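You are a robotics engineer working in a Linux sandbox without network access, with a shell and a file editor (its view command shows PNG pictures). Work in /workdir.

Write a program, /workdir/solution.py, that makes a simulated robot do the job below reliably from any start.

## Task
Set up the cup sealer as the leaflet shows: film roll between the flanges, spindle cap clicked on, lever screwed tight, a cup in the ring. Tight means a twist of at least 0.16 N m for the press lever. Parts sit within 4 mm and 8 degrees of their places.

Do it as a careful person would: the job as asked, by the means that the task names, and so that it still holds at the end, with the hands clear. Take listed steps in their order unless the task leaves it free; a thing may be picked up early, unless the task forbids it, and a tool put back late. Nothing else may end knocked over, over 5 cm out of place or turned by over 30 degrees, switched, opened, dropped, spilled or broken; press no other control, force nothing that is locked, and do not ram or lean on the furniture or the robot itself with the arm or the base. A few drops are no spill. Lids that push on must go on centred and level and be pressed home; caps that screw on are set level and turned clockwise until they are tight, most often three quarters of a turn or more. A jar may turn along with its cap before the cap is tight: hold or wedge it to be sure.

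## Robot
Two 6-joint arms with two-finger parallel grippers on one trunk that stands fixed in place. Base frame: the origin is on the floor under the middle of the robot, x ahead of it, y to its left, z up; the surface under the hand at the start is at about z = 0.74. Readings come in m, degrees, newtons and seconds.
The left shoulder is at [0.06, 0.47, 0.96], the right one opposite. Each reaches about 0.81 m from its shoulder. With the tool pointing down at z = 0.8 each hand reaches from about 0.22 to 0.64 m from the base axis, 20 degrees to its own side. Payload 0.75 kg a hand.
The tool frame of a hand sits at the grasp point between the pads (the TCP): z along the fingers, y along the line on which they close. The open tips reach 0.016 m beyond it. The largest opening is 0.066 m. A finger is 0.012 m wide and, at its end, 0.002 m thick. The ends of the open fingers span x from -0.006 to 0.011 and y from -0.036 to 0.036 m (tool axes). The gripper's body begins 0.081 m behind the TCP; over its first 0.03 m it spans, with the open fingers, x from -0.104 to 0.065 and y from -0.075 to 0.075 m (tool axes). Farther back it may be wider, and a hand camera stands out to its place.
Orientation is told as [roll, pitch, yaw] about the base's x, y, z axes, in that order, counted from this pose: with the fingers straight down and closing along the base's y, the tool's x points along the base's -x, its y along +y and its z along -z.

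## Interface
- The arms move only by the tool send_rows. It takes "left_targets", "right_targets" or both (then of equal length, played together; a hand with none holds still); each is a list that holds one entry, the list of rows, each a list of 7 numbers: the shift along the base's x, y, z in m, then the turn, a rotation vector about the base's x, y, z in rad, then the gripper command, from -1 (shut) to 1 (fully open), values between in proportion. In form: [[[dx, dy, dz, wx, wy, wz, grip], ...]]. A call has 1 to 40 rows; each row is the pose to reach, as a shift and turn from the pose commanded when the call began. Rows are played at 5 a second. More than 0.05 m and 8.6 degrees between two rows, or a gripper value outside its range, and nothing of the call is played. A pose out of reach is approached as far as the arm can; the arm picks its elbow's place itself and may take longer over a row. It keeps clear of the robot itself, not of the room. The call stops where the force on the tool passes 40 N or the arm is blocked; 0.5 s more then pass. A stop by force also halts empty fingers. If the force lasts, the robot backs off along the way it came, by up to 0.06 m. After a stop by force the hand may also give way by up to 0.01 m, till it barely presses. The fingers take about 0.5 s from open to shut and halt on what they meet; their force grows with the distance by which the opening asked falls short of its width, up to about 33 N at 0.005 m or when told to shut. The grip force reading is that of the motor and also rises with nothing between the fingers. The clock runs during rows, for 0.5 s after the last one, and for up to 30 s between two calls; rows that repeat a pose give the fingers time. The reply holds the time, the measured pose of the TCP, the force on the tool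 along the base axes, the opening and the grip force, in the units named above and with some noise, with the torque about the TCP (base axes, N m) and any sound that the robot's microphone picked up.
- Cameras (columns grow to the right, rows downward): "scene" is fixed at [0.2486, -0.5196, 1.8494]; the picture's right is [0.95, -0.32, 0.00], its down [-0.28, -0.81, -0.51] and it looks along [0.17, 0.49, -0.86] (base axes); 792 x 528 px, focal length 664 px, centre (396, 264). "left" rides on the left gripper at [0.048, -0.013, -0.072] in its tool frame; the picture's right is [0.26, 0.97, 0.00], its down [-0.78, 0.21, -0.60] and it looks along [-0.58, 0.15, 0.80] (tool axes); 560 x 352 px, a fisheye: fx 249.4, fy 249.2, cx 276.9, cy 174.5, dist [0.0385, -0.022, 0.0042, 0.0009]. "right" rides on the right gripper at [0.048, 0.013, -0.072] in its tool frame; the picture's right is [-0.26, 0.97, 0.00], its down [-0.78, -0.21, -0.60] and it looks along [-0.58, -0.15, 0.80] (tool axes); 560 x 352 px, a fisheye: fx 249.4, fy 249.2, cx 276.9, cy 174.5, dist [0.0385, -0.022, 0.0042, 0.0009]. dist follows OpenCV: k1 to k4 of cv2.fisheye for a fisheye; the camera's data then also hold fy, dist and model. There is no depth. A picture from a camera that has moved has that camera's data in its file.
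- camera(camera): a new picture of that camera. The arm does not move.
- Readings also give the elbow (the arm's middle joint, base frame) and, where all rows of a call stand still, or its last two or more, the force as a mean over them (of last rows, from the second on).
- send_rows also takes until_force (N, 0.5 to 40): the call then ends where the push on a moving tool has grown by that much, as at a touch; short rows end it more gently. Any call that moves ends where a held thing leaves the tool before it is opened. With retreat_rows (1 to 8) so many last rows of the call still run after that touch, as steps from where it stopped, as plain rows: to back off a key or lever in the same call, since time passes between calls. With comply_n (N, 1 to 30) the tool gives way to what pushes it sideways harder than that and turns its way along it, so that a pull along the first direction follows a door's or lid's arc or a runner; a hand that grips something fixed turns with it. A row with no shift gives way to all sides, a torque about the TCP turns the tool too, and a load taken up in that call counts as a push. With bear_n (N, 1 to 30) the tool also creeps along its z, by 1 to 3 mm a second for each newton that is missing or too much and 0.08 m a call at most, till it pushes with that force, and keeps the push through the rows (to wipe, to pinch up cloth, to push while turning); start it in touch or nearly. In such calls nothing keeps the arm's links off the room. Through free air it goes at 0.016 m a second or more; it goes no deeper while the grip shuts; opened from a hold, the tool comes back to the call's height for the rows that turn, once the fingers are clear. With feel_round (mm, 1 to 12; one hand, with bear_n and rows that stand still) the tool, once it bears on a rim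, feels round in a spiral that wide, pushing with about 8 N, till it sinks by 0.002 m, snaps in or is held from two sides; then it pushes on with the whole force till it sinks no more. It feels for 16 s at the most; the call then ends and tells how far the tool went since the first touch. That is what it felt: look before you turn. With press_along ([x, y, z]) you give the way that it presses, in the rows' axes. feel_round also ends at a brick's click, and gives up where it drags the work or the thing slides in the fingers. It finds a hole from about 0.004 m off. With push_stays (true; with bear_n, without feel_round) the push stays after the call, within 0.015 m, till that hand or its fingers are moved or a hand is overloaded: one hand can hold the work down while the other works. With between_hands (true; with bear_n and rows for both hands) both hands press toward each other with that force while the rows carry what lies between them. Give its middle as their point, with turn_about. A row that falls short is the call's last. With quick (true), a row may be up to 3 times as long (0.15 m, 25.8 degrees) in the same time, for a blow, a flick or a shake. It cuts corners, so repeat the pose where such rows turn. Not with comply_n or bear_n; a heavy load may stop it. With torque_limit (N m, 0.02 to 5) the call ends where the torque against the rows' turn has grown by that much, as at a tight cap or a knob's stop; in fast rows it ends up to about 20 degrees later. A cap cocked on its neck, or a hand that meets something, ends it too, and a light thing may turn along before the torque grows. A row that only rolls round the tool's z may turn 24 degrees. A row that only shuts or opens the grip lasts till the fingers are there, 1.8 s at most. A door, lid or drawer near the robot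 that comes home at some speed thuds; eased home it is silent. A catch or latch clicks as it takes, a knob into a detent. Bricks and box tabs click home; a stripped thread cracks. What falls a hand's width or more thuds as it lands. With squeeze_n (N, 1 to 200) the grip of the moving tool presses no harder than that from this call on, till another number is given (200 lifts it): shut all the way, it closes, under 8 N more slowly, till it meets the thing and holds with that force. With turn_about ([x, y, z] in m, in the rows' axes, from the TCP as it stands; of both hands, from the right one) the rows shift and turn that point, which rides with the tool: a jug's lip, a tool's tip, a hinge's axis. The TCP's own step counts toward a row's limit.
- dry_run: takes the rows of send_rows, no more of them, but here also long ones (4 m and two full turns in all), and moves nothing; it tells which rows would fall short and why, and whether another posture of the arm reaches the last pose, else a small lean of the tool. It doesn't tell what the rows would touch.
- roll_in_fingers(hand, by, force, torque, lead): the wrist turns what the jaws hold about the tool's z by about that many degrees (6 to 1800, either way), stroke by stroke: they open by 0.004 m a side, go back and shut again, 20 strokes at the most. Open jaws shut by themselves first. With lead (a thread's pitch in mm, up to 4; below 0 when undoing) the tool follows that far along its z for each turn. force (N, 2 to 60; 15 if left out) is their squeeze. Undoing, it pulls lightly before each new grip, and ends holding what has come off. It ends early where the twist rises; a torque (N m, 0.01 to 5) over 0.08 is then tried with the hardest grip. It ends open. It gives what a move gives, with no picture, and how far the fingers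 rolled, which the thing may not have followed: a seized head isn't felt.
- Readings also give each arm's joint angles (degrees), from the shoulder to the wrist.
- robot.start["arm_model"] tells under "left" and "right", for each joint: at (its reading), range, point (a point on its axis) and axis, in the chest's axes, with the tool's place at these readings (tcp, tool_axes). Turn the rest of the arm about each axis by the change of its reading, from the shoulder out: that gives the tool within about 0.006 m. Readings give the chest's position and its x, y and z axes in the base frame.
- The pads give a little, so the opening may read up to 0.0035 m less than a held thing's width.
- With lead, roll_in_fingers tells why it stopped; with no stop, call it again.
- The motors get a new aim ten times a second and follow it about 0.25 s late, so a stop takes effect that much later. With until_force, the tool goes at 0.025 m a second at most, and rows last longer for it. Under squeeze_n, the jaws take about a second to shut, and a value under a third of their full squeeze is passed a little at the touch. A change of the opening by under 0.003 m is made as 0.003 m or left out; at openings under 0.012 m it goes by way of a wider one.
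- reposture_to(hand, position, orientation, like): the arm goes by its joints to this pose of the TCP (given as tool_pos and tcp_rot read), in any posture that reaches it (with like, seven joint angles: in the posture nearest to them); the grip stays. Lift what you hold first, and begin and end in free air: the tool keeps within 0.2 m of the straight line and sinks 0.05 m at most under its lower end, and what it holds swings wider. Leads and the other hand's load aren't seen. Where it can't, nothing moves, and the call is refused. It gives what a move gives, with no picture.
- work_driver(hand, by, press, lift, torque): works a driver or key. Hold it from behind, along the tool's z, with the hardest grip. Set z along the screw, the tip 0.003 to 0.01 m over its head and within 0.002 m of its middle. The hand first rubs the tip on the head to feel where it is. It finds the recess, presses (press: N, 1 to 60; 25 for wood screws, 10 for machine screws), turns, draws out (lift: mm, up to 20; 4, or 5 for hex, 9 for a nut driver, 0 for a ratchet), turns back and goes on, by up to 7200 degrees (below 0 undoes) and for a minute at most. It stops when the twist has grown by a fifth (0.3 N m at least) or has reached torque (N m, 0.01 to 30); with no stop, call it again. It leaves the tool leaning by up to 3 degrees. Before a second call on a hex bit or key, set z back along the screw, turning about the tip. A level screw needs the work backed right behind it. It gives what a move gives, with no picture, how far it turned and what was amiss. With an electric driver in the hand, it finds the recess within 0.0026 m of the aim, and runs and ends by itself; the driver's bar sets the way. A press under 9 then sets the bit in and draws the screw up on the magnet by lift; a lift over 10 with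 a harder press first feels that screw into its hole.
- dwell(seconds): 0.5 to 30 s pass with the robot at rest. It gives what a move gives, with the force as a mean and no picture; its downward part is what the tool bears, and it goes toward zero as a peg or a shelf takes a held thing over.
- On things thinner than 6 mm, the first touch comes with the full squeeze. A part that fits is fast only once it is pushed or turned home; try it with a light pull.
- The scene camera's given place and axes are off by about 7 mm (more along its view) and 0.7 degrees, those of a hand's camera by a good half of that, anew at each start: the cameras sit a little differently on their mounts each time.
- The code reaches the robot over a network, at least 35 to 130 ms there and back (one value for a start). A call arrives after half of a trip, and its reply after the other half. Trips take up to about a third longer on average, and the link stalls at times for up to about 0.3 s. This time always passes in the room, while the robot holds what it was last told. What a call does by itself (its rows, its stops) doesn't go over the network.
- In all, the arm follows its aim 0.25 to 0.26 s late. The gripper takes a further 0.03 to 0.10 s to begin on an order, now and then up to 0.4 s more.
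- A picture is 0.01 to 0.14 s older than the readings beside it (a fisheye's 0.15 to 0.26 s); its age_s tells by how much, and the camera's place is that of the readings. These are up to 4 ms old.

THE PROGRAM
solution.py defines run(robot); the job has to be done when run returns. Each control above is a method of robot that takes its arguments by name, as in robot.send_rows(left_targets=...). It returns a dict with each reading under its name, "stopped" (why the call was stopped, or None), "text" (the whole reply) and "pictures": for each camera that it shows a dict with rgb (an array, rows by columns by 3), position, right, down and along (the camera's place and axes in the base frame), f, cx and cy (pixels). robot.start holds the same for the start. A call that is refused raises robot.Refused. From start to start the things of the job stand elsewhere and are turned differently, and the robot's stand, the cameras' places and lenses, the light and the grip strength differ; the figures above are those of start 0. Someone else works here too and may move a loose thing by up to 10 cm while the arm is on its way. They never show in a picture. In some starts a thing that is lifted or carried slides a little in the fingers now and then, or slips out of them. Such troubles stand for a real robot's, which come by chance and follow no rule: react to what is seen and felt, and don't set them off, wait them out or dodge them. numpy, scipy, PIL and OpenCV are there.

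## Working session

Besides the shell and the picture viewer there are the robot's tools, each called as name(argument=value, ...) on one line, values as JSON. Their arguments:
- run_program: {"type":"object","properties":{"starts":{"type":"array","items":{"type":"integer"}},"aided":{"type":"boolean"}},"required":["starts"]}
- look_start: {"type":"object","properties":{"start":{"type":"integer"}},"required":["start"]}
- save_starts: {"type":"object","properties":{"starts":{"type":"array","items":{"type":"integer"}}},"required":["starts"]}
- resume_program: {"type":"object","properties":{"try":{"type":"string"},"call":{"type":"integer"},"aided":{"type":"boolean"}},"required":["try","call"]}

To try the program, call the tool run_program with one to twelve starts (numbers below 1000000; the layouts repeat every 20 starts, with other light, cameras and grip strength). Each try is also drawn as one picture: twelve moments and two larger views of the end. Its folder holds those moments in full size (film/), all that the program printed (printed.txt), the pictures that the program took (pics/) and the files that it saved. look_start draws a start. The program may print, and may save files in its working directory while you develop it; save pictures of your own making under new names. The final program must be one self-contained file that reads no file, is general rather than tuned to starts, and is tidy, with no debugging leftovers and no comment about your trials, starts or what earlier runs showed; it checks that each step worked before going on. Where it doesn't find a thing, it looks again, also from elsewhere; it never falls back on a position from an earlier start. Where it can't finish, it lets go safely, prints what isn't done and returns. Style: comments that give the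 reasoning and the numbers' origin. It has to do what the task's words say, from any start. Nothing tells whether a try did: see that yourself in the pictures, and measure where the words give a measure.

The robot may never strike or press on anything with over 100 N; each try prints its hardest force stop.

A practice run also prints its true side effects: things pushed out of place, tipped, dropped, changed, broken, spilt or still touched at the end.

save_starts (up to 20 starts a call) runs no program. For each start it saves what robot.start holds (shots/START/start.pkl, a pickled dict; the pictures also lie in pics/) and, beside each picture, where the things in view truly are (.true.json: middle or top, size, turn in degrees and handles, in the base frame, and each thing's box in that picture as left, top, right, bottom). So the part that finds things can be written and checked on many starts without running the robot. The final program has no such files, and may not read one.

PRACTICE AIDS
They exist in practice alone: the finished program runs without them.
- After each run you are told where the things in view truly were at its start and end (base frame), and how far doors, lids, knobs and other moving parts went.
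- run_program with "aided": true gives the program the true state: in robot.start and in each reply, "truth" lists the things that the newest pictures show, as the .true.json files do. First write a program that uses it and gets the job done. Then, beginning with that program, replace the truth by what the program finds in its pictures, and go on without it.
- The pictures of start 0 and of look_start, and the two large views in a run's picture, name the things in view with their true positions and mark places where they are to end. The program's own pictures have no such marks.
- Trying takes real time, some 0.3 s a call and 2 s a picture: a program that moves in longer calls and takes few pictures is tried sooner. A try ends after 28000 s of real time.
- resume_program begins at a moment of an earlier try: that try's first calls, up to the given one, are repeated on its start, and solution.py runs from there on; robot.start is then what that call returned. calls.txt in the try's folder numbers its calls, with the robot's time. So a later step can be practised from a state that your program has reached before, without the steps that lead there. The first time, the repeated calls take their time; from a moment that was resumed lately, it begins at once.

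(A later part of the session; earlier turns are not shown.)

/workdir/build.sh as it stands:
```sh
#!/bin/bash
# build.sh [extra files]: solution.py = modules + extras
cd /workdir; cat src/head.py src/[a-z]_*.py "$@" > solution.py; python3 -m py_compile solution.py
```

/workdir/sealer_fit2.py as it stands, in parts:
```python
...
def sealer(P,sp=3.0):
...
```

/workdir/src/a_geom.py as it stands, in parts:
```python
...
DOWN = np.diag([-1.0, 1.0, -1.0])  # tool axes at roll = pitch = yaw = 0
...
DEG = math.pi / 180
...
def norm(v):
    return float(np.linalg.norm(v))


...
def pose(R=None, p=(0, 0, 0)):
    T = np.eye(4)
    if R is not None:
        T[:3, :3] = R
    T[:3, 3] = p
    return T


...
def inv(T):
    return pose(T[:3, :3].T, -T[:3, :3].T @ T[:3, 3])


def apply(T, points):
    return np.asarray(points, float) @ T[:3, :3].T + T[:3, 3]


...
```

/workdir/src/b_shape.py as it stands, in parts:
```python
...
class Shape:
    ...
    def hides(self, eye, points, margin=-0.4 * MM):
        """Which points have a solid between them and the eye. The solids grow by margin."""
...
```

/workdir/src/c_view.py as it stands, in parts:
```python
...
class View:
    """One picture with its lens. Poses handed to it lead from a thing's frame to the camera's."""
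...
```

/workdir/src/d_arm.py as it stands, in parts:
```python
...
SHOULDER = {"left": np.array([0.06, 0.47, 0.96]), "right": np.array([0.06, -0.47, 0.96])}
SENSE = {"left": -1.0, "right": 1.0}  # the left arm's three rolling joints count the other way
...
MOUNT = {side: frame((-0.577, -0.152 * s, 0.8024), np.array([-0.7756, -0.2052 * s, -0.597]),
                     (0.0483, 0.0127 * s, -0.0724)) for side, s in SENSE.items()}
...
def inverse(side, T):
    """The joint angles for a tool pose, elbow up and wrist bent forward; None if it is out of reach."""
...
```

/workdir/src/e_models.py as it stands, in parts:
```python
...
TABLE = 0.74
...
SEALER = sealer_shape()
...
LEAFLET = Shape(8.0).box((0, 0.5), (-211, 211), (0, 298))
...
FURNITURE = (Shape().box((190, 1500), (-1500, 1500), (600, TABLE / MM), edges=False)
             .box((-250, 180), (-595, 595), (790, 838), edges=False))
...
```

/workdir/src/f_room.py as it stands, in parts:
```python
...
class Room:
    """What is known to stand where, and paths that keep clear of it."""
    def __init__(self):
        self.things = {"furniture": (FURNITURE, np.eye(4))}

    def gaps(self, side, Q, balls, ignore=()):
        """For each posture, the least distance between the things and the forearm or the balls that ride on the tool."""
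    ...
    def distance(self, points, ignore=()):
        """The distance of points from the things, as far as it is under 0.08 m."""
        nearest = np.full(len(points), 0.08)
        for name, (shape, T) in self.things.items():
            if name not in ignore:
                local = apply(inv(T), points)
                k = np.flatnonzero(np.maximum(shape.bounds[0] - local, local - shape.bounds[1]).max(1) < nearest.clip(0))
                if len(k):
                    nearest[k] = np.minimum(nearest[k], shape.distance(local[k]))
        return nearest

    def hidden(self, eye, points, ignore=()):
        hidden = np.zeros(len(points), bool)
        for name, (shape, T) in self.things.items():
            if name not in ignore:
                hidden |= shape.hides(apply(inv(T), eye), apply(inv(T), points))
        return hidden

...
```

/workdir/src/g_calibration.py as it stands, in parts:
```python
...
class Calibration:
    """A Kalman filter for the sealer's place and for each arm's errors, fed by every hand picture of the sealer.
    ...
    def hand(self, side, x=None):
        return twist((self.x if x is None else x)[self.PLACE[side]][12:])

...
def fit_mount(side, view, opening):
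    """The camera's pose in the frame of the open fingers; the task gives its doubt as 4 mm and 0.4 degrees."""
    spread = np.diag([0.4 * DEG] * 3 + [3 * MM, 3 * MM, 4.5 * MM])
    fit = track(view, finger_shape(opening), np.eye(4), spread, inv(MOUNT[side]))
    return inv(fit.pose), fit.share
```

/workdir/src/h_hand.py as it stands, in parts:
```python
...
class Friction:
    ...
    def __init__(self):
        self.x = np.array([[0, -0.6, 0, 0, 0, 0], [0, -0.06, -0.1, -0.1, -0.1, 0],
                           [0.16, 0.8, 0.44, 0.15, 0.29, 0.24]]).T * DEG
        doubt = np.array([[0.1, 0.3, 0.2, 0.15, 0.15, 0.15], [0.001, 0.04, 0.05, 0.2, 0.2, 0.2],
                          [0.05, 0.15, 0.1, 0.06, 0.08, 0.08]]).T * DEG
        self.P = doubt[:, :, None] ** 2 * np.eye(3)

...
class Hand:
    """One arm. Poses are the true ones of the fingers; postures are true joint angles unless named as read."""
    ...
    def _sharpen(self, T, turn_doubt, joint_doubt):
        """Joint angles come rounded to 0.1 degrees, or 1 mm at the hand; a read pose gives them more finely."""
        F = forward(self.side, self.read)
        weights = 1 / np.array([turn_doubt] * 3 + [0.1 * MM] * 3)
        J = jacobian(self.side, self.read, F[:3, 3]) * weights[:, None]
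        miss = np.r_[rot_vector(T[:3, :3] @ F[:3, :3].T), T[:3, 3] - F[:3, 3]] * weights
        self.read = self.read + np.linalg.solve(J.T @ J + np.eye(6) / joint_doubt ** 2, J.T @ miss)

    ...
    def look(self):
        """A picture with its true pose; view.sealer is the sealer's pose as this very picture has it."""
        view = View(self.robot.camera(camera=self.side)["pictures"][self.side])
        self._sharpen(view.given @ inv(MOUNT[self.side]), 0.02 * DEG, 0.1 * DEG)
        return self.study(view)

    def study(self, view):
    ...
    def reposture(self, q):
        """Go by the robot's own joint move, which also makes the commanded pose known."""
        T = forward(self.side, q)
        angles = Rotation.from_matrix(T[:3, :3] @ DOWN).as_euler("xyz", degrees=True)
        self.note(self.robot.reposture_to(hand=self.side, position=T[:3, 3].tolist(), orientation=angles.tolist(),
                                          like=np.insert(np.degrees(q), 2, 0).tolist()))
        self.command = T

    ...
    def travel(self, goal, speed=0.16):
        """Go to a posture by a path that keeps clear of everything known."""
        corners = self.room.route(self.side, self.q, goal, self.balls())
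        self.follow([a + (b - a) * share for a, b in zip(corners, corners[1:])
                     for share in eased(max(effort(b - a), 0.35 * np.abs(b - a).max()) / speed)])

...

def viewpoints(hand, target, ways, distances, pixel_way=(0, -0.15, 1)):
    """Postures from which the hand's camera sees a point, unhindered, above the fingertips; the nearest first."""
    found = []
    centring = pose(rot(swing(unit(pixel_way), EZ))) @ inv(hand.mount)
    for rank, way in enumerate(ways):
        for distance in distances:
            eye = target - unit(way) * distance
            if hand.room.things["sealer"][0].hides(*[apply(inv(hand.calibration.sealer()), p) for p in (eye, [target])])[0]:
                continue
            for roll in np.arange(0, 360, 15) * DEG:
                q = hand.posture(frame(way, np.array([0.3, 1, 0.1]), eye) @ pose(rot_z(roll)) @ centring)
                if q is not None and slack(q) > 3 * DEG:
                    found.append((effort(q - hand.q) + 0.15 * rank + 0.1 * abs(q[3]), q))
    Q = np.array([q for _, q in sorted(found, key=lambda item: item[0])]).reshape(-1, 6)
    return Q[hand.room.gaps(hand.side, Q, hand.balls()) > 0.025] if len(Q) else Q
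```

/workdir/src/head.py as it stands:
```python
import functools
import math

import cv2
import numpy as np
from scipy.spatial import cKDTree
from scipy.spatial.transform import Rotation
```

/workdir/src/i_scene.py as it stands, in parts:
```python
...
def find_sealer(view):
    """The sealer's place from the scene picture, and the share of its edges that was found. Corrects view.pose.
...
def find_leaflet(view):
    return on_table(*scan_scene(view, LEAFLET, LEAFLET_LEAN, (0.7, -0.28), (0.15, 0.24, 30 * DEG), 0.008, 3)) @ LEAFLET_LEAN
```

View /workdir/tmp/a.png

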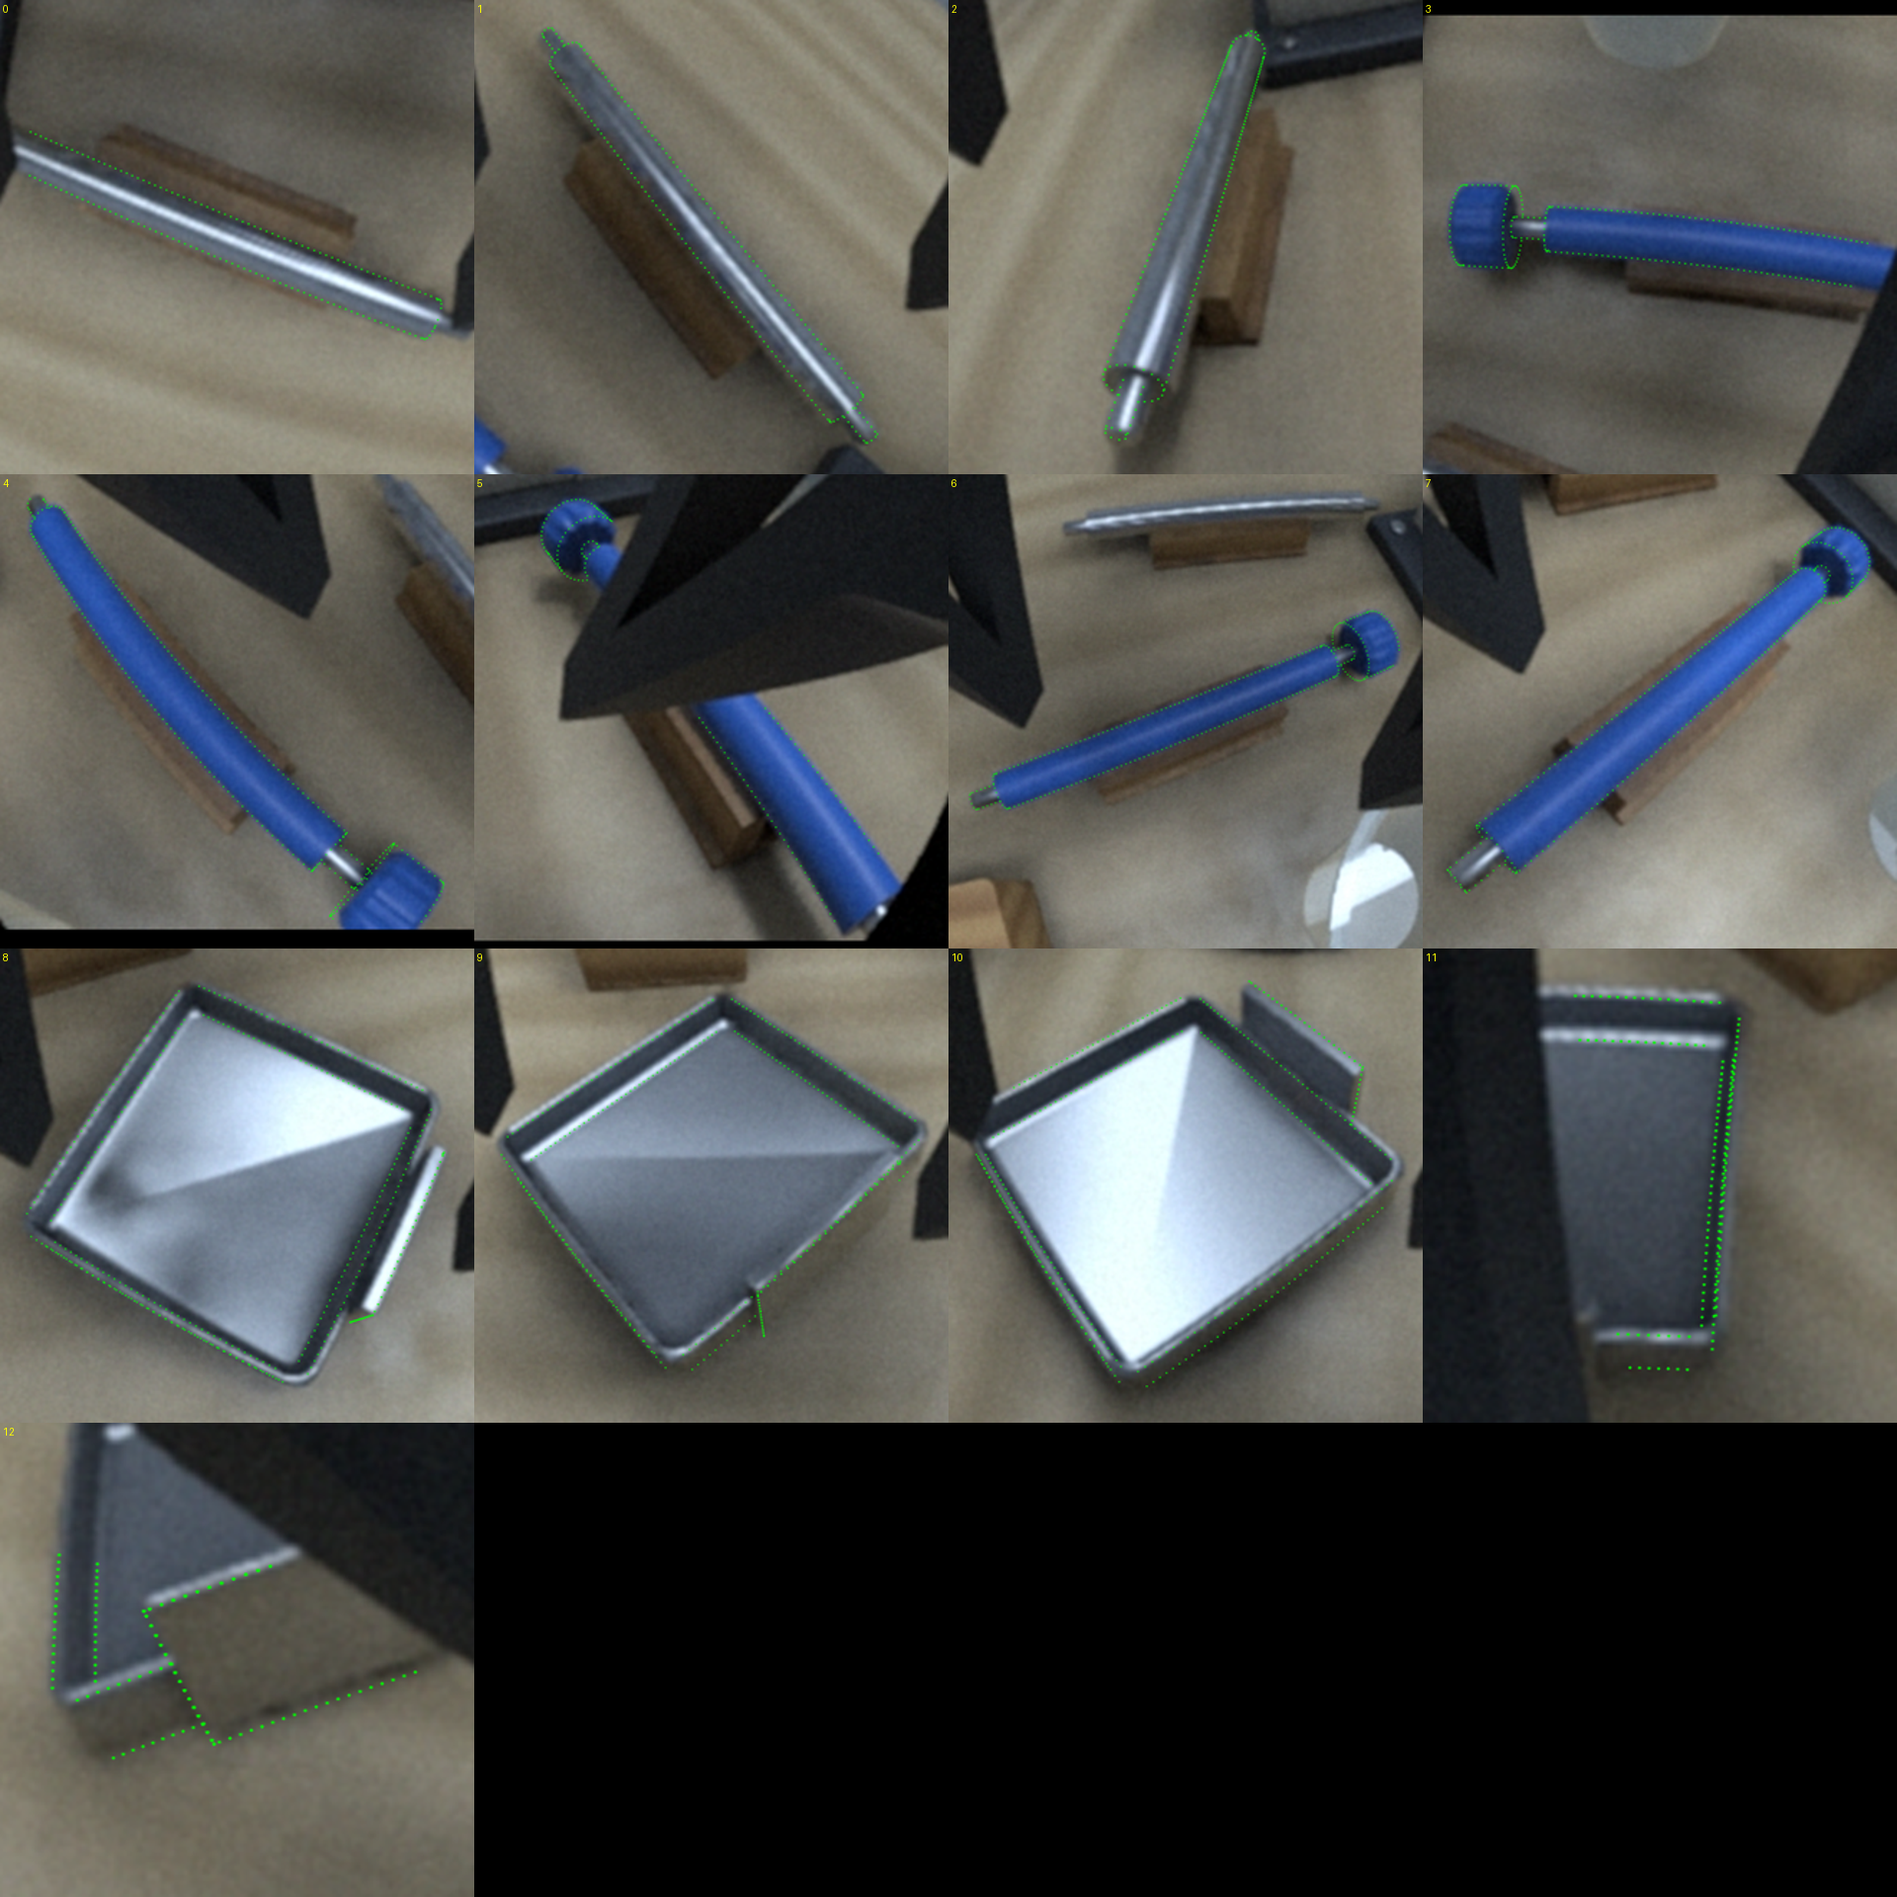

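```bash
cd /workdir
python3 - <<'E'
import re
p='src/f_room.py'; s=open(p).read()
s=s.replace('''        self.things = {"furniture": (FURNITURE, np.eye(4))}
''','''        self.things = {"furniture": (FURNITURE, np.eye(4))}
        self.floor = TABLE  # nothing may go below this height
''')
s=s.replace('''        nearest = np.full(len(points), 0.08)
''','''        nearest = np.minimum(points[:, 2] - self.floor, 0.08)
''')
open(p,'w').write(s)
p='src/h_hand.py'; s=open(p).read()
s=s.replace('''[[0, -0.6, 0, 0, 0, 0], [0, -0.06, -0.1, -0.1, -0.1, 0],
                           [0.16, 0.8, 0.44, 0.15, 0.29, 0.24]]''','''[[0, 0, 0, 0, 0, 0], [0, -0.13, -0.1, -0.25, -0.13, -0.04],
                           [0.16, 0.9, 0.42, 0.15, 0.28, 0.2]]''')
s=s.replace('''            if hand.room.things["sealer"][0].hides(*[apply(inv(hand.calibration.sealer()), p) for p in (eye, [target])])[0]:
                continue
''','''            if hand.room.hidden(eye, np.array([target]), through)[0]:
                continue
''').replace("def viewpoints(hand, target, ways, distances, pixel_way=(0, -0.15, 1)):","def viewpoints(hand, target, ways, distances, through=(), pixel_way=(0, -0.15, 1)):")
open(p,'w').write(s)
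E
cat > src/exp6.py <<'E'

import pickle
def run(robot):
    log=[]; truth={}
    def note(rep):
        for t in rep.get('truth') or []:
            truth[(t['name'],tuple(t['centre']))]=t
    note(robot.start)
    V=View(robot.start['pictures']['scene']); place,share=find_sealer(V); room=Room(); cal=Calibration(*place)
    room.things['sealer']=(SEALER,cal.sealer()); room.things['leaflet']=(LEAFLET,find_leaflet(V))
    hands=[Hand(robot,s,room,cal) for s in ('right','left')]
    for h in hands:
        v=View(robot.start['pictures'][h.side]); h.mount,sh=fit_mount(h.side,v,h.opening); h.study(v)
    park={s:inverse(s,pose(DOWN,(0.28,SHOULDER[s][1],1.15))) for s in SENSE}
    for h in hands: h.reposture(park[h.side])
    out=[]
    def shot(h,tag):
        rep=robot.camera(camera=h.side); note(rep); v=View(rep['pictures'][h.side])
        h._sharpen(v.given @ inv(MOUNT[h.side]), 0.02 * DEG, 0.1 * DEG)
        h.study(v); f=v.fit
        out.append('-' if f is None else '%.2f'%f.share)
        log.append(dict(tag=tag,side=h.side,pic=rep['pictures'][h.side],pose=v.pose,sealer=v.sealer,read=h.read.copy(),opening=h.opening,mount=h.mount))
    def go(h,Q,tag):
        for q in Q[:3]:
            try:
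                h.travel(q); shot(h,tag); return
            except Trouble as e: print(e)
        out.append('X')
    room.floor=TABLE+0.21
    for h in hands:
        s=-SENSE[h.side]; S=cal.sealer(); used=[]
        for tg,way in (((-.03,0,.18),(.5,-s*.6,-.6)),((.03,s*.06,.2),(0.1,-s*.7,-.7)),((-.08,0,.15),(.4,-s*.8,-.5))):
            Q=viewpoints(h,apply(S,tg),[way],[.3,.36],('sealer',))
            if used and len(Q): Q=Q[np.argsort([-min(norm(q-u) for u in used) for q in Q])]
            go(h,Q,'cal'); used.append(h.q)
        y0=S[1,3]
        for x,y in ((.34,.2),(.52,.22),(.68,.22),(.66,.42),(.5,.42),(.34,.4)):
            go(h,viewpoints(h,np.array([x,y0+s*y,TABLE+.01]),[(0,0,-1),(.25,0,-1),(.5,0,-1)],[.34,.38]),'survey')
        h.travel(park[h.side])
    sc=robot.camera(camera='scene'); note(sc)
    print(' '.join(out),cal.x[:3].round(3))
    pickle.dump(dict(log=log,truth=list(truth.values()),cal=cal.x,P=cal.P,scene=sc['pictures']['scene'],leaflet=room.things['leaflet'][1]),open('log.pkl','wb'))
E
./build.sh src/exp6.py
```

```text
(no output)
```

run_program(starts=[0,2], aided=true)

```text
start 0: the program ran to its end; ended at 114 s after 41 calls; force stops 0; side effects: none; picture: runs/008_start0/film.png
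truly, at the start (base frame, m): orange flange middle [0.523, -0.117, 0.788], turned 100.0 degrees; orange flange middle [0.538, -0.198, 0.788], turned 100.0 degrees; film roll middle [0.317, -0.122, 0.776], turned 180.0 degrees; steel roller middle [0.639, 0.268, 0.766], turned 47.0 degrees; blue winder middle [0.543, 0.315, 0.766], turned 86.0 degrees; drip pan middle [0.302, 0.485, 0.756], turned 94.0 degrees; cup ring middle [0.308, 0.321, 0.75], turned -87.0 degrees; plastic cup middle [0.44, 0.289, 0.792], turned -103.0 degrees; spindle cap middle [0.388, -0.287, 0.768], turned -72.0 degrees; press lever middle [0.436, 0.479, 0.844], turned -91.0 degrees; roll rest middle [0.317, -0.122, 0.746], turned -91.0 degrees
truly, at the end (base frame, m): orange flange middle [0.523, -0.117, 0.788], turned 100.0 degrees; orange flange middle [0.538, -0.198, 0.788], turned 100.0 degrees; film roll middle [0.317, -0.122, 0.776], turned 180.0 degrees; steel roller middle [0.639, 0.268, 0.766], turned 47.0 degrees; blue winder middle [0.543, 0.315, 0.766], turned 86.0 degrees; drip pan middle [0.302, 0.485, 0.756], turned 94.0 degrees; cup ring middle [0.308, 0.321, 0.75], turned -87.0 degrees; plastic cup middle [0.44, 0.289, 0.792], turned -103.0 degrees; spindle cap middle [0.388, -0.287, 0.768], turned -72.0 degrees; press lever middle [0.436, 0.479, 0.844], turned -91.0 degrees; lever block middle [0.436, 0.478, 0.765], turned -91.0 degrees
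0.68 0.70 0.66 0.72 0.73 X - - 0.77 0.71 0.71 0.70 0.73 0.73 0.74 - 0.62 - [0.433 0.101 0.001]

start 2: the program ran to its end; ended at 110 s after 40 calls; force stops 0; side effects: none; picture: runs/008_start2/film.png
truly, at the start (base frame, m): orange flange middle [0.53, -0.248, 0.788], turned 118.0 degrees; orange flange middle [0.569, -0.321, 0.788], turned 118.0 degrees; film roll middle [0.325, -0.262, 0.776], turned 142.0 degrees; steel roller middle [0.633, 0.25, 0.766], turned 74.0 degrees; blue winder middle [0.575, 0.229, 0.767], turned 1.0 degrees; drip pan middle [0.358, 0.479, 0.756], turned -41.0 degrees; cup ring middle [0.333, 0.187, 0.75], turned -101.0 degrees; plastic cup middle [0.48, 0.22, 0.792], turned -90.0 degrees; spindle cap middle [0.434, -0.428, 0.768], turned -72.0 degrees; press lever middle [0.54, 0.325, 0.753], turned 163.0 degrees; roll rest middle [0.325, -0.262, 0.746], turned -129.0 degrees
truly, at the end (base frame, m): orange flange middle [0.53, -0.248, 0.788], turned 118.0 degrees; orange flange middle [0.569, -0.321, 0.788], turned 118.0 degrees; film roll middle [0.325, -0.262, 0.776], turned 142.0 degrees; steel roller middle [0.633, 0.25, 0.766], turned 74.0 degrees; blue winder middle [0.575, 0.229, 0.767], turned 1.0 degrees; drip pan middle [0.358, 0.479, 0.756], turned -41.0 degrees; cup ring middle [0.333, 0.187, 0.75], turned -101.0 degrees; plastic cup middle [0.48, 0.22, 0.792], turned -90.0 degrees; spindle cap middle [0.434, -0.428, 0.768], turned -72.0 degrees; press lever middle [0.54, 0.325, 0.753], turned 163.0 degrees; cap rest middle [0.434, -0.428, 0.746], turned -72.0 degrees
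0.66 0.69 0.65 0.72 0.68 X - 0.77 0.78 0.71 0.71 0.70 0.74 0.71 0.73 - - 0.73 [ 0.484 -0.004 -0.01 ]
```

run_program(starts=[1,3,4,5,6,7,8,9,10], aided=true)

```text
start 1: the program ran to its end; ended at 109 s after 41 calls; force stops 0; side effects: none; picture: runs/009_start1/film.png
truly, at the start (base frame, m): orange flange middle [0.48, -0.182, 0.788], turned 108.0 degrees; orange flange middle [0.505, -0.261, 0.788], turned 108.0 degrees; film roll middle [0.322, -0.186, 0.776], turned -149.0 degrees; steel roller middle [0.652, 0.228, 0.766], turned 91.0 degrees; blue winder middle [0.543, 0.309, 0.766], turned 86.0 degrees; drip pan middle [0.309, 0.501, 0.756], turned -53.0 degrees; cup ring middle [0.308, 0.267, 0.75], turned -91.0 degrees; plastic cup middle [0.444, 0.193, 0.792], turned -102.0 degrees; spindle cap middle [0.352, -0.325, 0.768], turned -112.0 degrees; press lever middle [0.51, 0.543, 0.753], turned -70.0 degrees; roll rest middle [0.322, -0.186, 0.746], turned -59.0 degrees; cap rest middle [0.352, -0.325, 0.746], turned -112.0 degrees; flange rest middle [0.493, -0.222, 0.753], turned -72.0 degrees
truly, at the end (base frame, m): orange flange middle [0.48, -0.182, 0.788], turned 108.0 degrees; orange flange middle [0.505, -0.261, 0.788], turned 108.0 degrees; film roll middle [0.322, -0.186, 0.776], turned -149.0 degrees; steel roller middle [0.652, 0.228, 0.766], turned 91.0 degrees; blue winder middle [0.543, 0.309, 0.766], turned 86.0 degrees; drip pan middle [0.309, 0.501, 0.756], turned -53.0 degrees; cup ring middle [0.308, 0.267, 0.75], turned -91.0 degrees; plastic cup middle [0.444, 0.193, 0.792], turned -102.0 degrees; spindle cap middle [0.352, -0.325, 0.768], turned -112.0 degrees; press lever middle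 [0.51, 0.543, 0.753], turned -70.0 degrees; lever block middle [0.44, 0.43, 0.765], turned -90.0 degrees; cap rest middle [0.352, -0.325, 0.746], turned -112.0 degrees
0.70 0.70 0.68 0.74 0.75 0.67 - - 0.80 0.66 0.67 0.62 0.65 0.64 0.63 - 0.63 - [ 0.436  0.05  -0.   ]

start 3: the program ran to its end; ended at 108 s after 42 calls; force stops 0; side effects: none; picture: runs/009_start3/film.png
truly, at the start (base frame, m): orange flange middle [0.555, -0.161, 0.788], turned 56.0 degrees; orange flange middle [0.509, -0.229, 0.788], turned 56.0 degrees; film roll middle [0.351, -0.153, 0.776], turned -169.0 degrees; steel roller middle [0.657, 0.29, 0.766], turned 34.0 degrees; blue winder middle [0.565, 0.346, 0.766], turned 90.0 degrees; drip pan middle [0.324, 0.476, 0.756], turned -67.0 degrees; cup ring middle [0.339, 0.298, 0.75], turned -99.0 degrees; plastic cup middle [0.48, 0.32, 0.792], turned -90.0 degrees; spindle cap middle [0.356, -0.337, 0.768], turned -70.0 degrees; press lever middle [0.476, 0.394, 0.753], turned -47.0 degrees; roll rest middle [0.351, -0.153, 0.746], turned -80.0 degrees
truly, at the end (base frame, m): orange flange middle [0.555, -0.161, 0.788], turned 56.0 degrees; orange flange middle [0.509, -0.229, 0.788], turned 56.0 degrees; film roll middle [0.351, -0.153, 0.776], turned -169.0 degrees; steel roller middle [0.657, 0.29, 0.766], turned 34.0 degrees; blue winder middle [0.565, 0.346, 0.766], turned 90.0 degrees; drip pan middle [0.324, 0.476, 0.756], turned -67.0 degrees; cup ring middle [0.339, 0.298, 0.75], turned -99.0 degrees; plastic cup middle [0.48, 0.32, 0.792], turned -90.0 degrees; spindle cap middle [0.356, -0.337, 0.768], turned -70.0 degrees; press lever middle [0.476, 0.394, 0.753], turned -47.0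 degrees; cap rest middle [0.356, -0.337, 0.746], turned -70.0 degrees; lever block middle [0.49, 0.48, 0.765], turned -90.0 degrees
0.68 0.69 0.67 0.72 0.70 0.69 - - 0.79 0.74 0.73 0.73 0.75 0.73 0.75 - 0.77 - [0.489 0.108 0.011]

start 4: the program ran to its end; ended at 113 s after 42 calls; force stops 0; side effects: none; picture: runs/009_start4/film.png
truly, at the start (base frame, m): orange flange middle [0.517, -0.204, 0.788], turned 78.0 degrees; orange flange middle [0.5, -0.285, 0.788], turned 78.0 degrees; film roll middle [0.371, -0.134, 0.776], turned 153.0 degrees; steel roller middle [0.636, 0.313, 0.766], turned 116.0 degrees; blue winder middle [0.565, 0.296, 0.766], turned 90.0 degrees; drip pan middle [0.334, 0.532, 0.756], turned -147.0 degrees; cup ring middle [0.324, 0.269, 0.75], turned -57.0 degrees; plastic cup middle [0.474, 0.261, 0.792], turned -80.0 degrees; spindle cap middle [0.385, -0.283, 0.768], turned -79.0 degrees; press lever middle [0.459, 0.368, 0.753], turned 140.0 degrees; roll rest middle [0.371, -0.134, 0.746], turned -118.0 degrees
truly, at the end (base frame, m): orange flange middle [0.517, -0.204, 0.788], turned 78.0 degrees; orange flange middle [0.5, -0.285, 0.788], turned 78.0 degrees; film roll middle [0.371, -0.134, 0.776], turned 153.0 degrees; steel roller middle [0.636, 0.313, 0.766], turned 116.0 degrees; blue winder middle [0.565, 0.296, 0.766], turned 90.0 degrees; drip pan middle [0.334, 0.532, 0.756], turned -147.0 degrees; cup ring middle [0.324, 0.269, 0.75], turned -57.0 degrees; plastic cup middle [0.474, 0.261, 0.792], turned -80.0 degrees; spindle cap middle [0.385, -0.283, 0.768], turned -79.0 degrees; press lever middle [0.459, 0.368, 0.753], turned 140.0 degrees; lever block middle [0.49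, 0.43, 0.765], turned -90.0 degrees
0.72 0.73 0.69 0.76 0.75 0.66 - - 0.73 0.67 0.68 0.66 0.70 0.68 0.75 - 0.71 - [0.487 0.053 0.007]

start 5: the program ran to its end; ended at 100 s after 39 calls; force stops 0; side effects: none; picture: runs/009_start5/film.png
truly, at the start (base frame, m): orange flange middle [0.466, -0.194, 0.788], turned 75.0 degrees; orange flange middle [0.445, -0.274, 0.788], turned 75.0 degrees; film roll middle [0.327, -0.18, 0.776], turned -169.0 degrees; steel roller middle [0.68, 0.215, 0.766], turned 130.0 degrees; blue winder middle [0.588, 0.279, 0.766], turned 77.0 degrees; drip pan middle [0.352, 0.501, 0.756], turned 119.0 degrees; cup ring middle [0.336, 0.308, 0.75], turned -113.0 degrees; plastic cup middle [0.48, 0.257, 0.792], turned -86.0 degrees; spindle cap middle [0.42, -0.362, 0.768], turned -56.0 degrees; press lever middle [0.562, 0.411, 0.753], turned -33.0 degrees; roll rest middle [0.327, -0.18, 0.746], turned -80.0 degrees; flange rest middle [0.456, -0.234, 0.753], turned -105.0 degrees
truly, at the end (base frame, m): orange flange middle [0.466, -0.194, 0.788], turned 75.0 degrees; orange flange middle [0.445, -0.274, 0.788], turned 75.0 degrees; film roll middle [0.327, -0.18, 0.776], turned -169.0 degrees; steel roller middle [0.68, 0.215, 0.766], turned 130.0 degrees; blue winder middle [0.588, 0.279, 0.766], turned 77.0 degrees; drip pan middle [0.352, 0.501, 0.756], turned 119.0 degrees; cup ring middle [0.336, 0.308, 0.75], turned -113.0 degrees; plastic cup middle [0.48, 0.257, 0.792], turned -86.0 degrees; spindle cap middle [0.42, -0.362, 0.768], turned -56.0 degrees; press lever middle [0.562, 0.411, 0.753], turned -33.0 degrees; lever block middle [0.49, 0.43, 0.765], turned -90.0 degrees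; cap rest middle [0.42, -0.362, 0.746], turned -56.0 degrees
0.69 0.74 0.69 0.75 0.72 X - - 0.80 0.73 0.75 0.72 0.76 0.72 0.77 - 0.75 - [ 0.483  0.052 -0.002]

start 6: the program ran to its end; ended at 105 s after 40 calls; force stops 0; side effects: none; picture: runs/009_start6/film.png
truly, at the start (base frame, m): orange flange middle [0.52, -0.135, 0.788], turned 106.0 degrees; orange flange middle [0.542, -0.215, 0.788], turned 106.0 degrees; film roll middle [0.383, -0.14, 0.776], turned 152.0 degrees; steel roller middle [0.724, 0.3, 0.766], turned 62.0 degrees; blue winder middle [0.618, 0.327, 0.766], turned 63.0 degrees; drip pan middle [0.348, 0.488, 0.756], turned 57.0 degrees; cup ring middle [0.331, 0.285, 0.75], turned -76.0 degrees; plastic cup middle [0.493, 0.313, 0.792], turned -91.0 degrees; spindle cap middle [0.445, -0.284, 0.768], turned -95.0 degrees; press lever middle [0.536, 0.584, 0.753], turned -174.0 degrees; roll rest middle [0.383, -0.14, 0.746], turned -119.0 degrees
truly, at the end (base frame, m): orange flange middle [0.52, -0.135, 0.788], turned 106.0 degrees; orange flange middle [0.542, -0.215, 0.788], turned 106.0 degrees; film roll middle [0.383, -0.14, 0.776], turned 152.0 degrees; steel roller middle [0.724, 0.3, 0.766], turned 62.0 degrees; blue winder middle [0.618, 0.327, 0.766], turned 63.0 degrees; drip pan middle [0.348, 0.488, 0.756], turned 57.0 degrees; cup ring middle [0.331, 0.285, 0.75], turned -76.0 degrees; plastic cup middle [0.493, 0.313, 0.792], turned -91.0 degrees; spindle cap middle [0.445, -0.284, 0.768], turned -95.0 degrees; press lever middle [0.536, 0.584, 0.753], turned -174.0 degrees; lever block middle [0.49, 0.48, 0.765], turned -90.0 degrees
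0.70 0.70 0.66 0.73 0.71 X - - 0.80 0.70 0.73 0.71 0.73 0.70 0.74 - 0.74 - [ 0.483  0.099 -0.001]

start 7: the program ran to its end; ended at 107 s after 41 calls; force stops 0; side effects: none; picture: runs/009_start7/film.png
truly, at the start (base frame, m): orange flange middle [0.551, -0.196, 0.788], turned 110.0 degrees; orange flange middle [0.579, -0.274, 0.788], turned 110.0 degrees; film roll middle [0.433, -0.2, 0.776], turned -170.0 degrees; steel roller middle [0.688, 0.29, 0.766], turned 115.0 degrees; blue winder middle [0.578, 0.26, 0.766], turned 172.0 degrees; drip pan middle [0.323, 0.47, 0.756], turned -173.0 degrees; cup ring middle [0.332, 0.28, 0.75], turned -111.0 degrees; plastic cup middle [0.485, 0.29, 0.792], turned -86.0 degrees; spindle cap middle [0.377, -0.316, 0.768], turned -116.0 degrees; press lever middle [0.459, 0.5, 0.753], turned -110.0 degrees; roll rest middle [0.434, -0.2, 0.746], turned -80.0 degrees; cap rest middle [0.377, -0.315, 0.746], turned -116.0 degrees
truly, at the end (base frame, m): orange flange middle [0.551, -0.196, 0.788], turned 110.0 degrees; orange flange middle [0.579, -0.274, 0.788], turned 110.0 degrees; film roll middle [0.433, -0.2, 0.776], turned -170.0 degrees; steel roller middle [0.688, 0.29, 0.766], turned 115.0 degrees; blue winder middle [0.578, 0.26, 0.766], turned 172.0 degrees; drip pan middle [0.323, 0.47, 0.756], turned -173.0 degrees; cup ring middle [0.332, 0.28, 0.75], turned -111.0 degrees; plastic cup middle [0.485, 0.29, 0.792], turned -86.0 degrees; spindle cap middle [0.377, -0.316, 0.768], turned -116.0 degrees; press lever middle [0.459, 0.5, 0.753], turned -110.0 degrees; lever block middle [0.49, 0.43, 0.765], turned -90.0 degrees; cap rest middle [0.377, -0.315, 0.746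], turned -116.0 degrees
0.69 0.71 0.69 0.75 0.72 0.66 - - 0.80 0.70 0.69 0.68 0.72 0.69 0.76 - 0.76 0.71 [0.484 0.054 0.007]

start 8: the program ran to its end; ended at 102 s after 39 calls; force stops 0; side effects: none; picture: runs/009_start8/film.png
truly, at the start (base frame, m): orange flange middle [0.525, -0.235, 0.788], turned 105.0 degrees; orange flange middle [0.547, -0.314, 0.788], turned 105.0 degrees; film roll middle [0.377, -0.178, 0.776], turned 155.0 degrees; steel roller middle [0.674, 0.198, 0.766], turned 104.0 degrees; blue winder middle [0.568, 0.255, 0.766], turned 95.0 degrees; drip pan middle [0.365, 0.356, 0.756], turned -47.0 degrees; cup ring middle [0.337, 0.186, 0.75], turned -92.0 degrees; plastic cup middle [0.466, 0.208, 0.792], turned -93.0 degrees; spindle cap middle [0.56, -0.443, 0.768], turned -71.0 degrees; press lever middle [0.576, 0.487, 0.753], turned -44.0 degrees; roll rest middle [0.377, -0.177, 0.746], turned -111.0 degrees
truly, at the end (base frame, m): orange flange middle [0.547, -0.314, 0.788], turned 105.0 degrees; film roll middle [0.377, -0.178, 0.776], turned 155.0 degrees; steel roller middle [0.674, 0.198, 0.766], turned 104.0 degrees; blue winder middle [0.568, 0.255, 0.766], turned 95.0 degrees; drip pan middle [0.365, 0.356, 0.756], turned -47.0 degrees; cup ring middle [0.337, 0.186, 0.75], turned -92.0 degrees; plastic cup middle [0.466, 0.208, 0.792], turned -93.0 degrees; spindle cap middle [0.56, -0.443, 0.768], turned -71.0 degrees; press lever middle [0.576, 0.487, 0.753], turned -44.0 degrees
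0.66 0.68 0.63 0.70 0.70 0.69 X - 0.71 0.68 0.69 0.68 0.74 0.70 0.70 - - 0.67 [ 0.488 -0.004 -0.007]

start 9: the program ran to its end; ended at 106 s after 42 calls; force stops 0; side effects: none; picture: runs/009_start9/film.png
truly, at the start (base frame, m): orange flange middle [0.548, -0.15, 0.788], turned 100.0 degrees; orange flange middle [0.563, -0.231, 0.788], turned 100.0 degrees; film roll middle [0.382, -0.119, 0.776], turned -150.0 degrees; steel roller middle [0.733, 0.282, 0.766], turned 60.0 degrees; blue winder middle [0.612, 0.36, 0.766], turned 88.0 degrees; drip pan middle [0.356, 0.446, 0.756], turned 177.0 degrees; cup ring middle [0.355, 0.276, 0.75], turned -90.0 degrees; plastic cup middle [0.492, 0.347, 0.792], turned -116.0 degrees; spindle cap middle [0.496, -0.319, 0.768], turned -116.0 degrees; press lever middle [0.495, 0.51, 0.844], turned -101.0 degrees; roll rest middle [0.382, -0.119, 0.746], turned -61.0 degrees
truly, at the end (base frame, m): orange flange middle [0.548, -0.15, 0.788], turned 100.0 degrees; orange flange middle [0.563, -0.231, 0.788], turned 100.0 degrees; film roll middle [0.382, -0.119, 0.776], turned -150.0 degrees; steel roller middle [0.733, 0.282, 0.766], turned 60.0 degrees; blue winder middle [0.612, 0.36, 0.766], turned 88.0 degrees; drip pan middle [0.356, 0.446, 0.756], turned 177.0 degrees; cup ring middle [0.355, 0.276, 0.75], turned -90.0 degrees; plastic cup middle [0.492, 0.347, 0.792], turned -116.0 degrees; spindle cap middle [0.496, -0.319, 0.768], turned -116.0 degrees; press lever middle [0.495, 0.51, 0.844], turned -101.0 degrees; lever block middle [0.494, 0.51, 0.765], turned -101.0 degrees
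0.68 0.70 0.66 0.71 0.71 0.67 - - 0.78 0.70 0.71 0.70 0.73 0.71 0.79 - 0.79 - [ 0.48   0.095 -0.003]

start 10: the program ran to its end; ended at 108 s after 42 calls; force stops 0; side effects: none; picture: runs/009_start10/film.png
truly, at the start (base frame, m): orange flange middle [0.547, -0.148, 0.788], turned 118.0 degrees; orange flange middle [0.586, -0.221, 0.788], turned 118.0 degrees; film roll middle [0.403, -0.2, 0.776], turned -149.0 degrees; steel roller middle [0.671, 0.326, 0.766], turned 78.0 degrees; blue winder middle [0.592, 0.385, 0.766], turned 93.0 degrees; drip pan middle [0.318, 0.504, 0.756], turned -108.0 degrees; cup ring middle [0.335, 0.293, 0.75], turned -125.0 degrees; plastic cup middle [0.479, 0.324, 0.792], turned -93.0 degrees; spindle cap middle [0.355, -0.342, 0.768], turned -86.0 degrees; press lever middle [0.505, 0.546, 0.753], turned -175.0 degrees; roll rest middle [0.403, -0.2, 0.746], turned -60.0 degrees
truly, at the end (base frame, m): orange flange middle [0.547, -0.148, 0.788], turned 118.0 degrees; orange flange middle [0.586, -0.221, 0.788], turned 118.0 degrees; film roll middle [0.403, -0.2, 0.776], turned -149.0 degrees; steel roller middle [0.671, 0.326, 0.766], turned 78.0 degrees; blue winder middle [0.592, 0.385, 0.766], turned 93.0 degrees; drip pan middle [0.318, 0.504, 0.756], turned -108.0 degrees; cup ring middle [0.335, 0.293, 0.75], turned -125.0 degrees; plastic cup middle [0.479, 0.324, 0.792], turned -93.0 degrees; spindle cap middle [0.355, -0.342, 0.768], turned -86.0 degrees; press lever middle [0.505, 0.546, 0.753], turned -175.0 degrees; cap rest middle [0.355, -0.341, 0.746], turned -86.0 degrees; lever block middle [0.49, 0.48, 0.765], turned -90.0 degrees
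0.72 0.73 0.71 0.76 0.74 0.68 - - 0.81 0.71 0.72 0.70 0.73 0.69 0.75 - 0.78 - [0.485 0.102 0.001]
```

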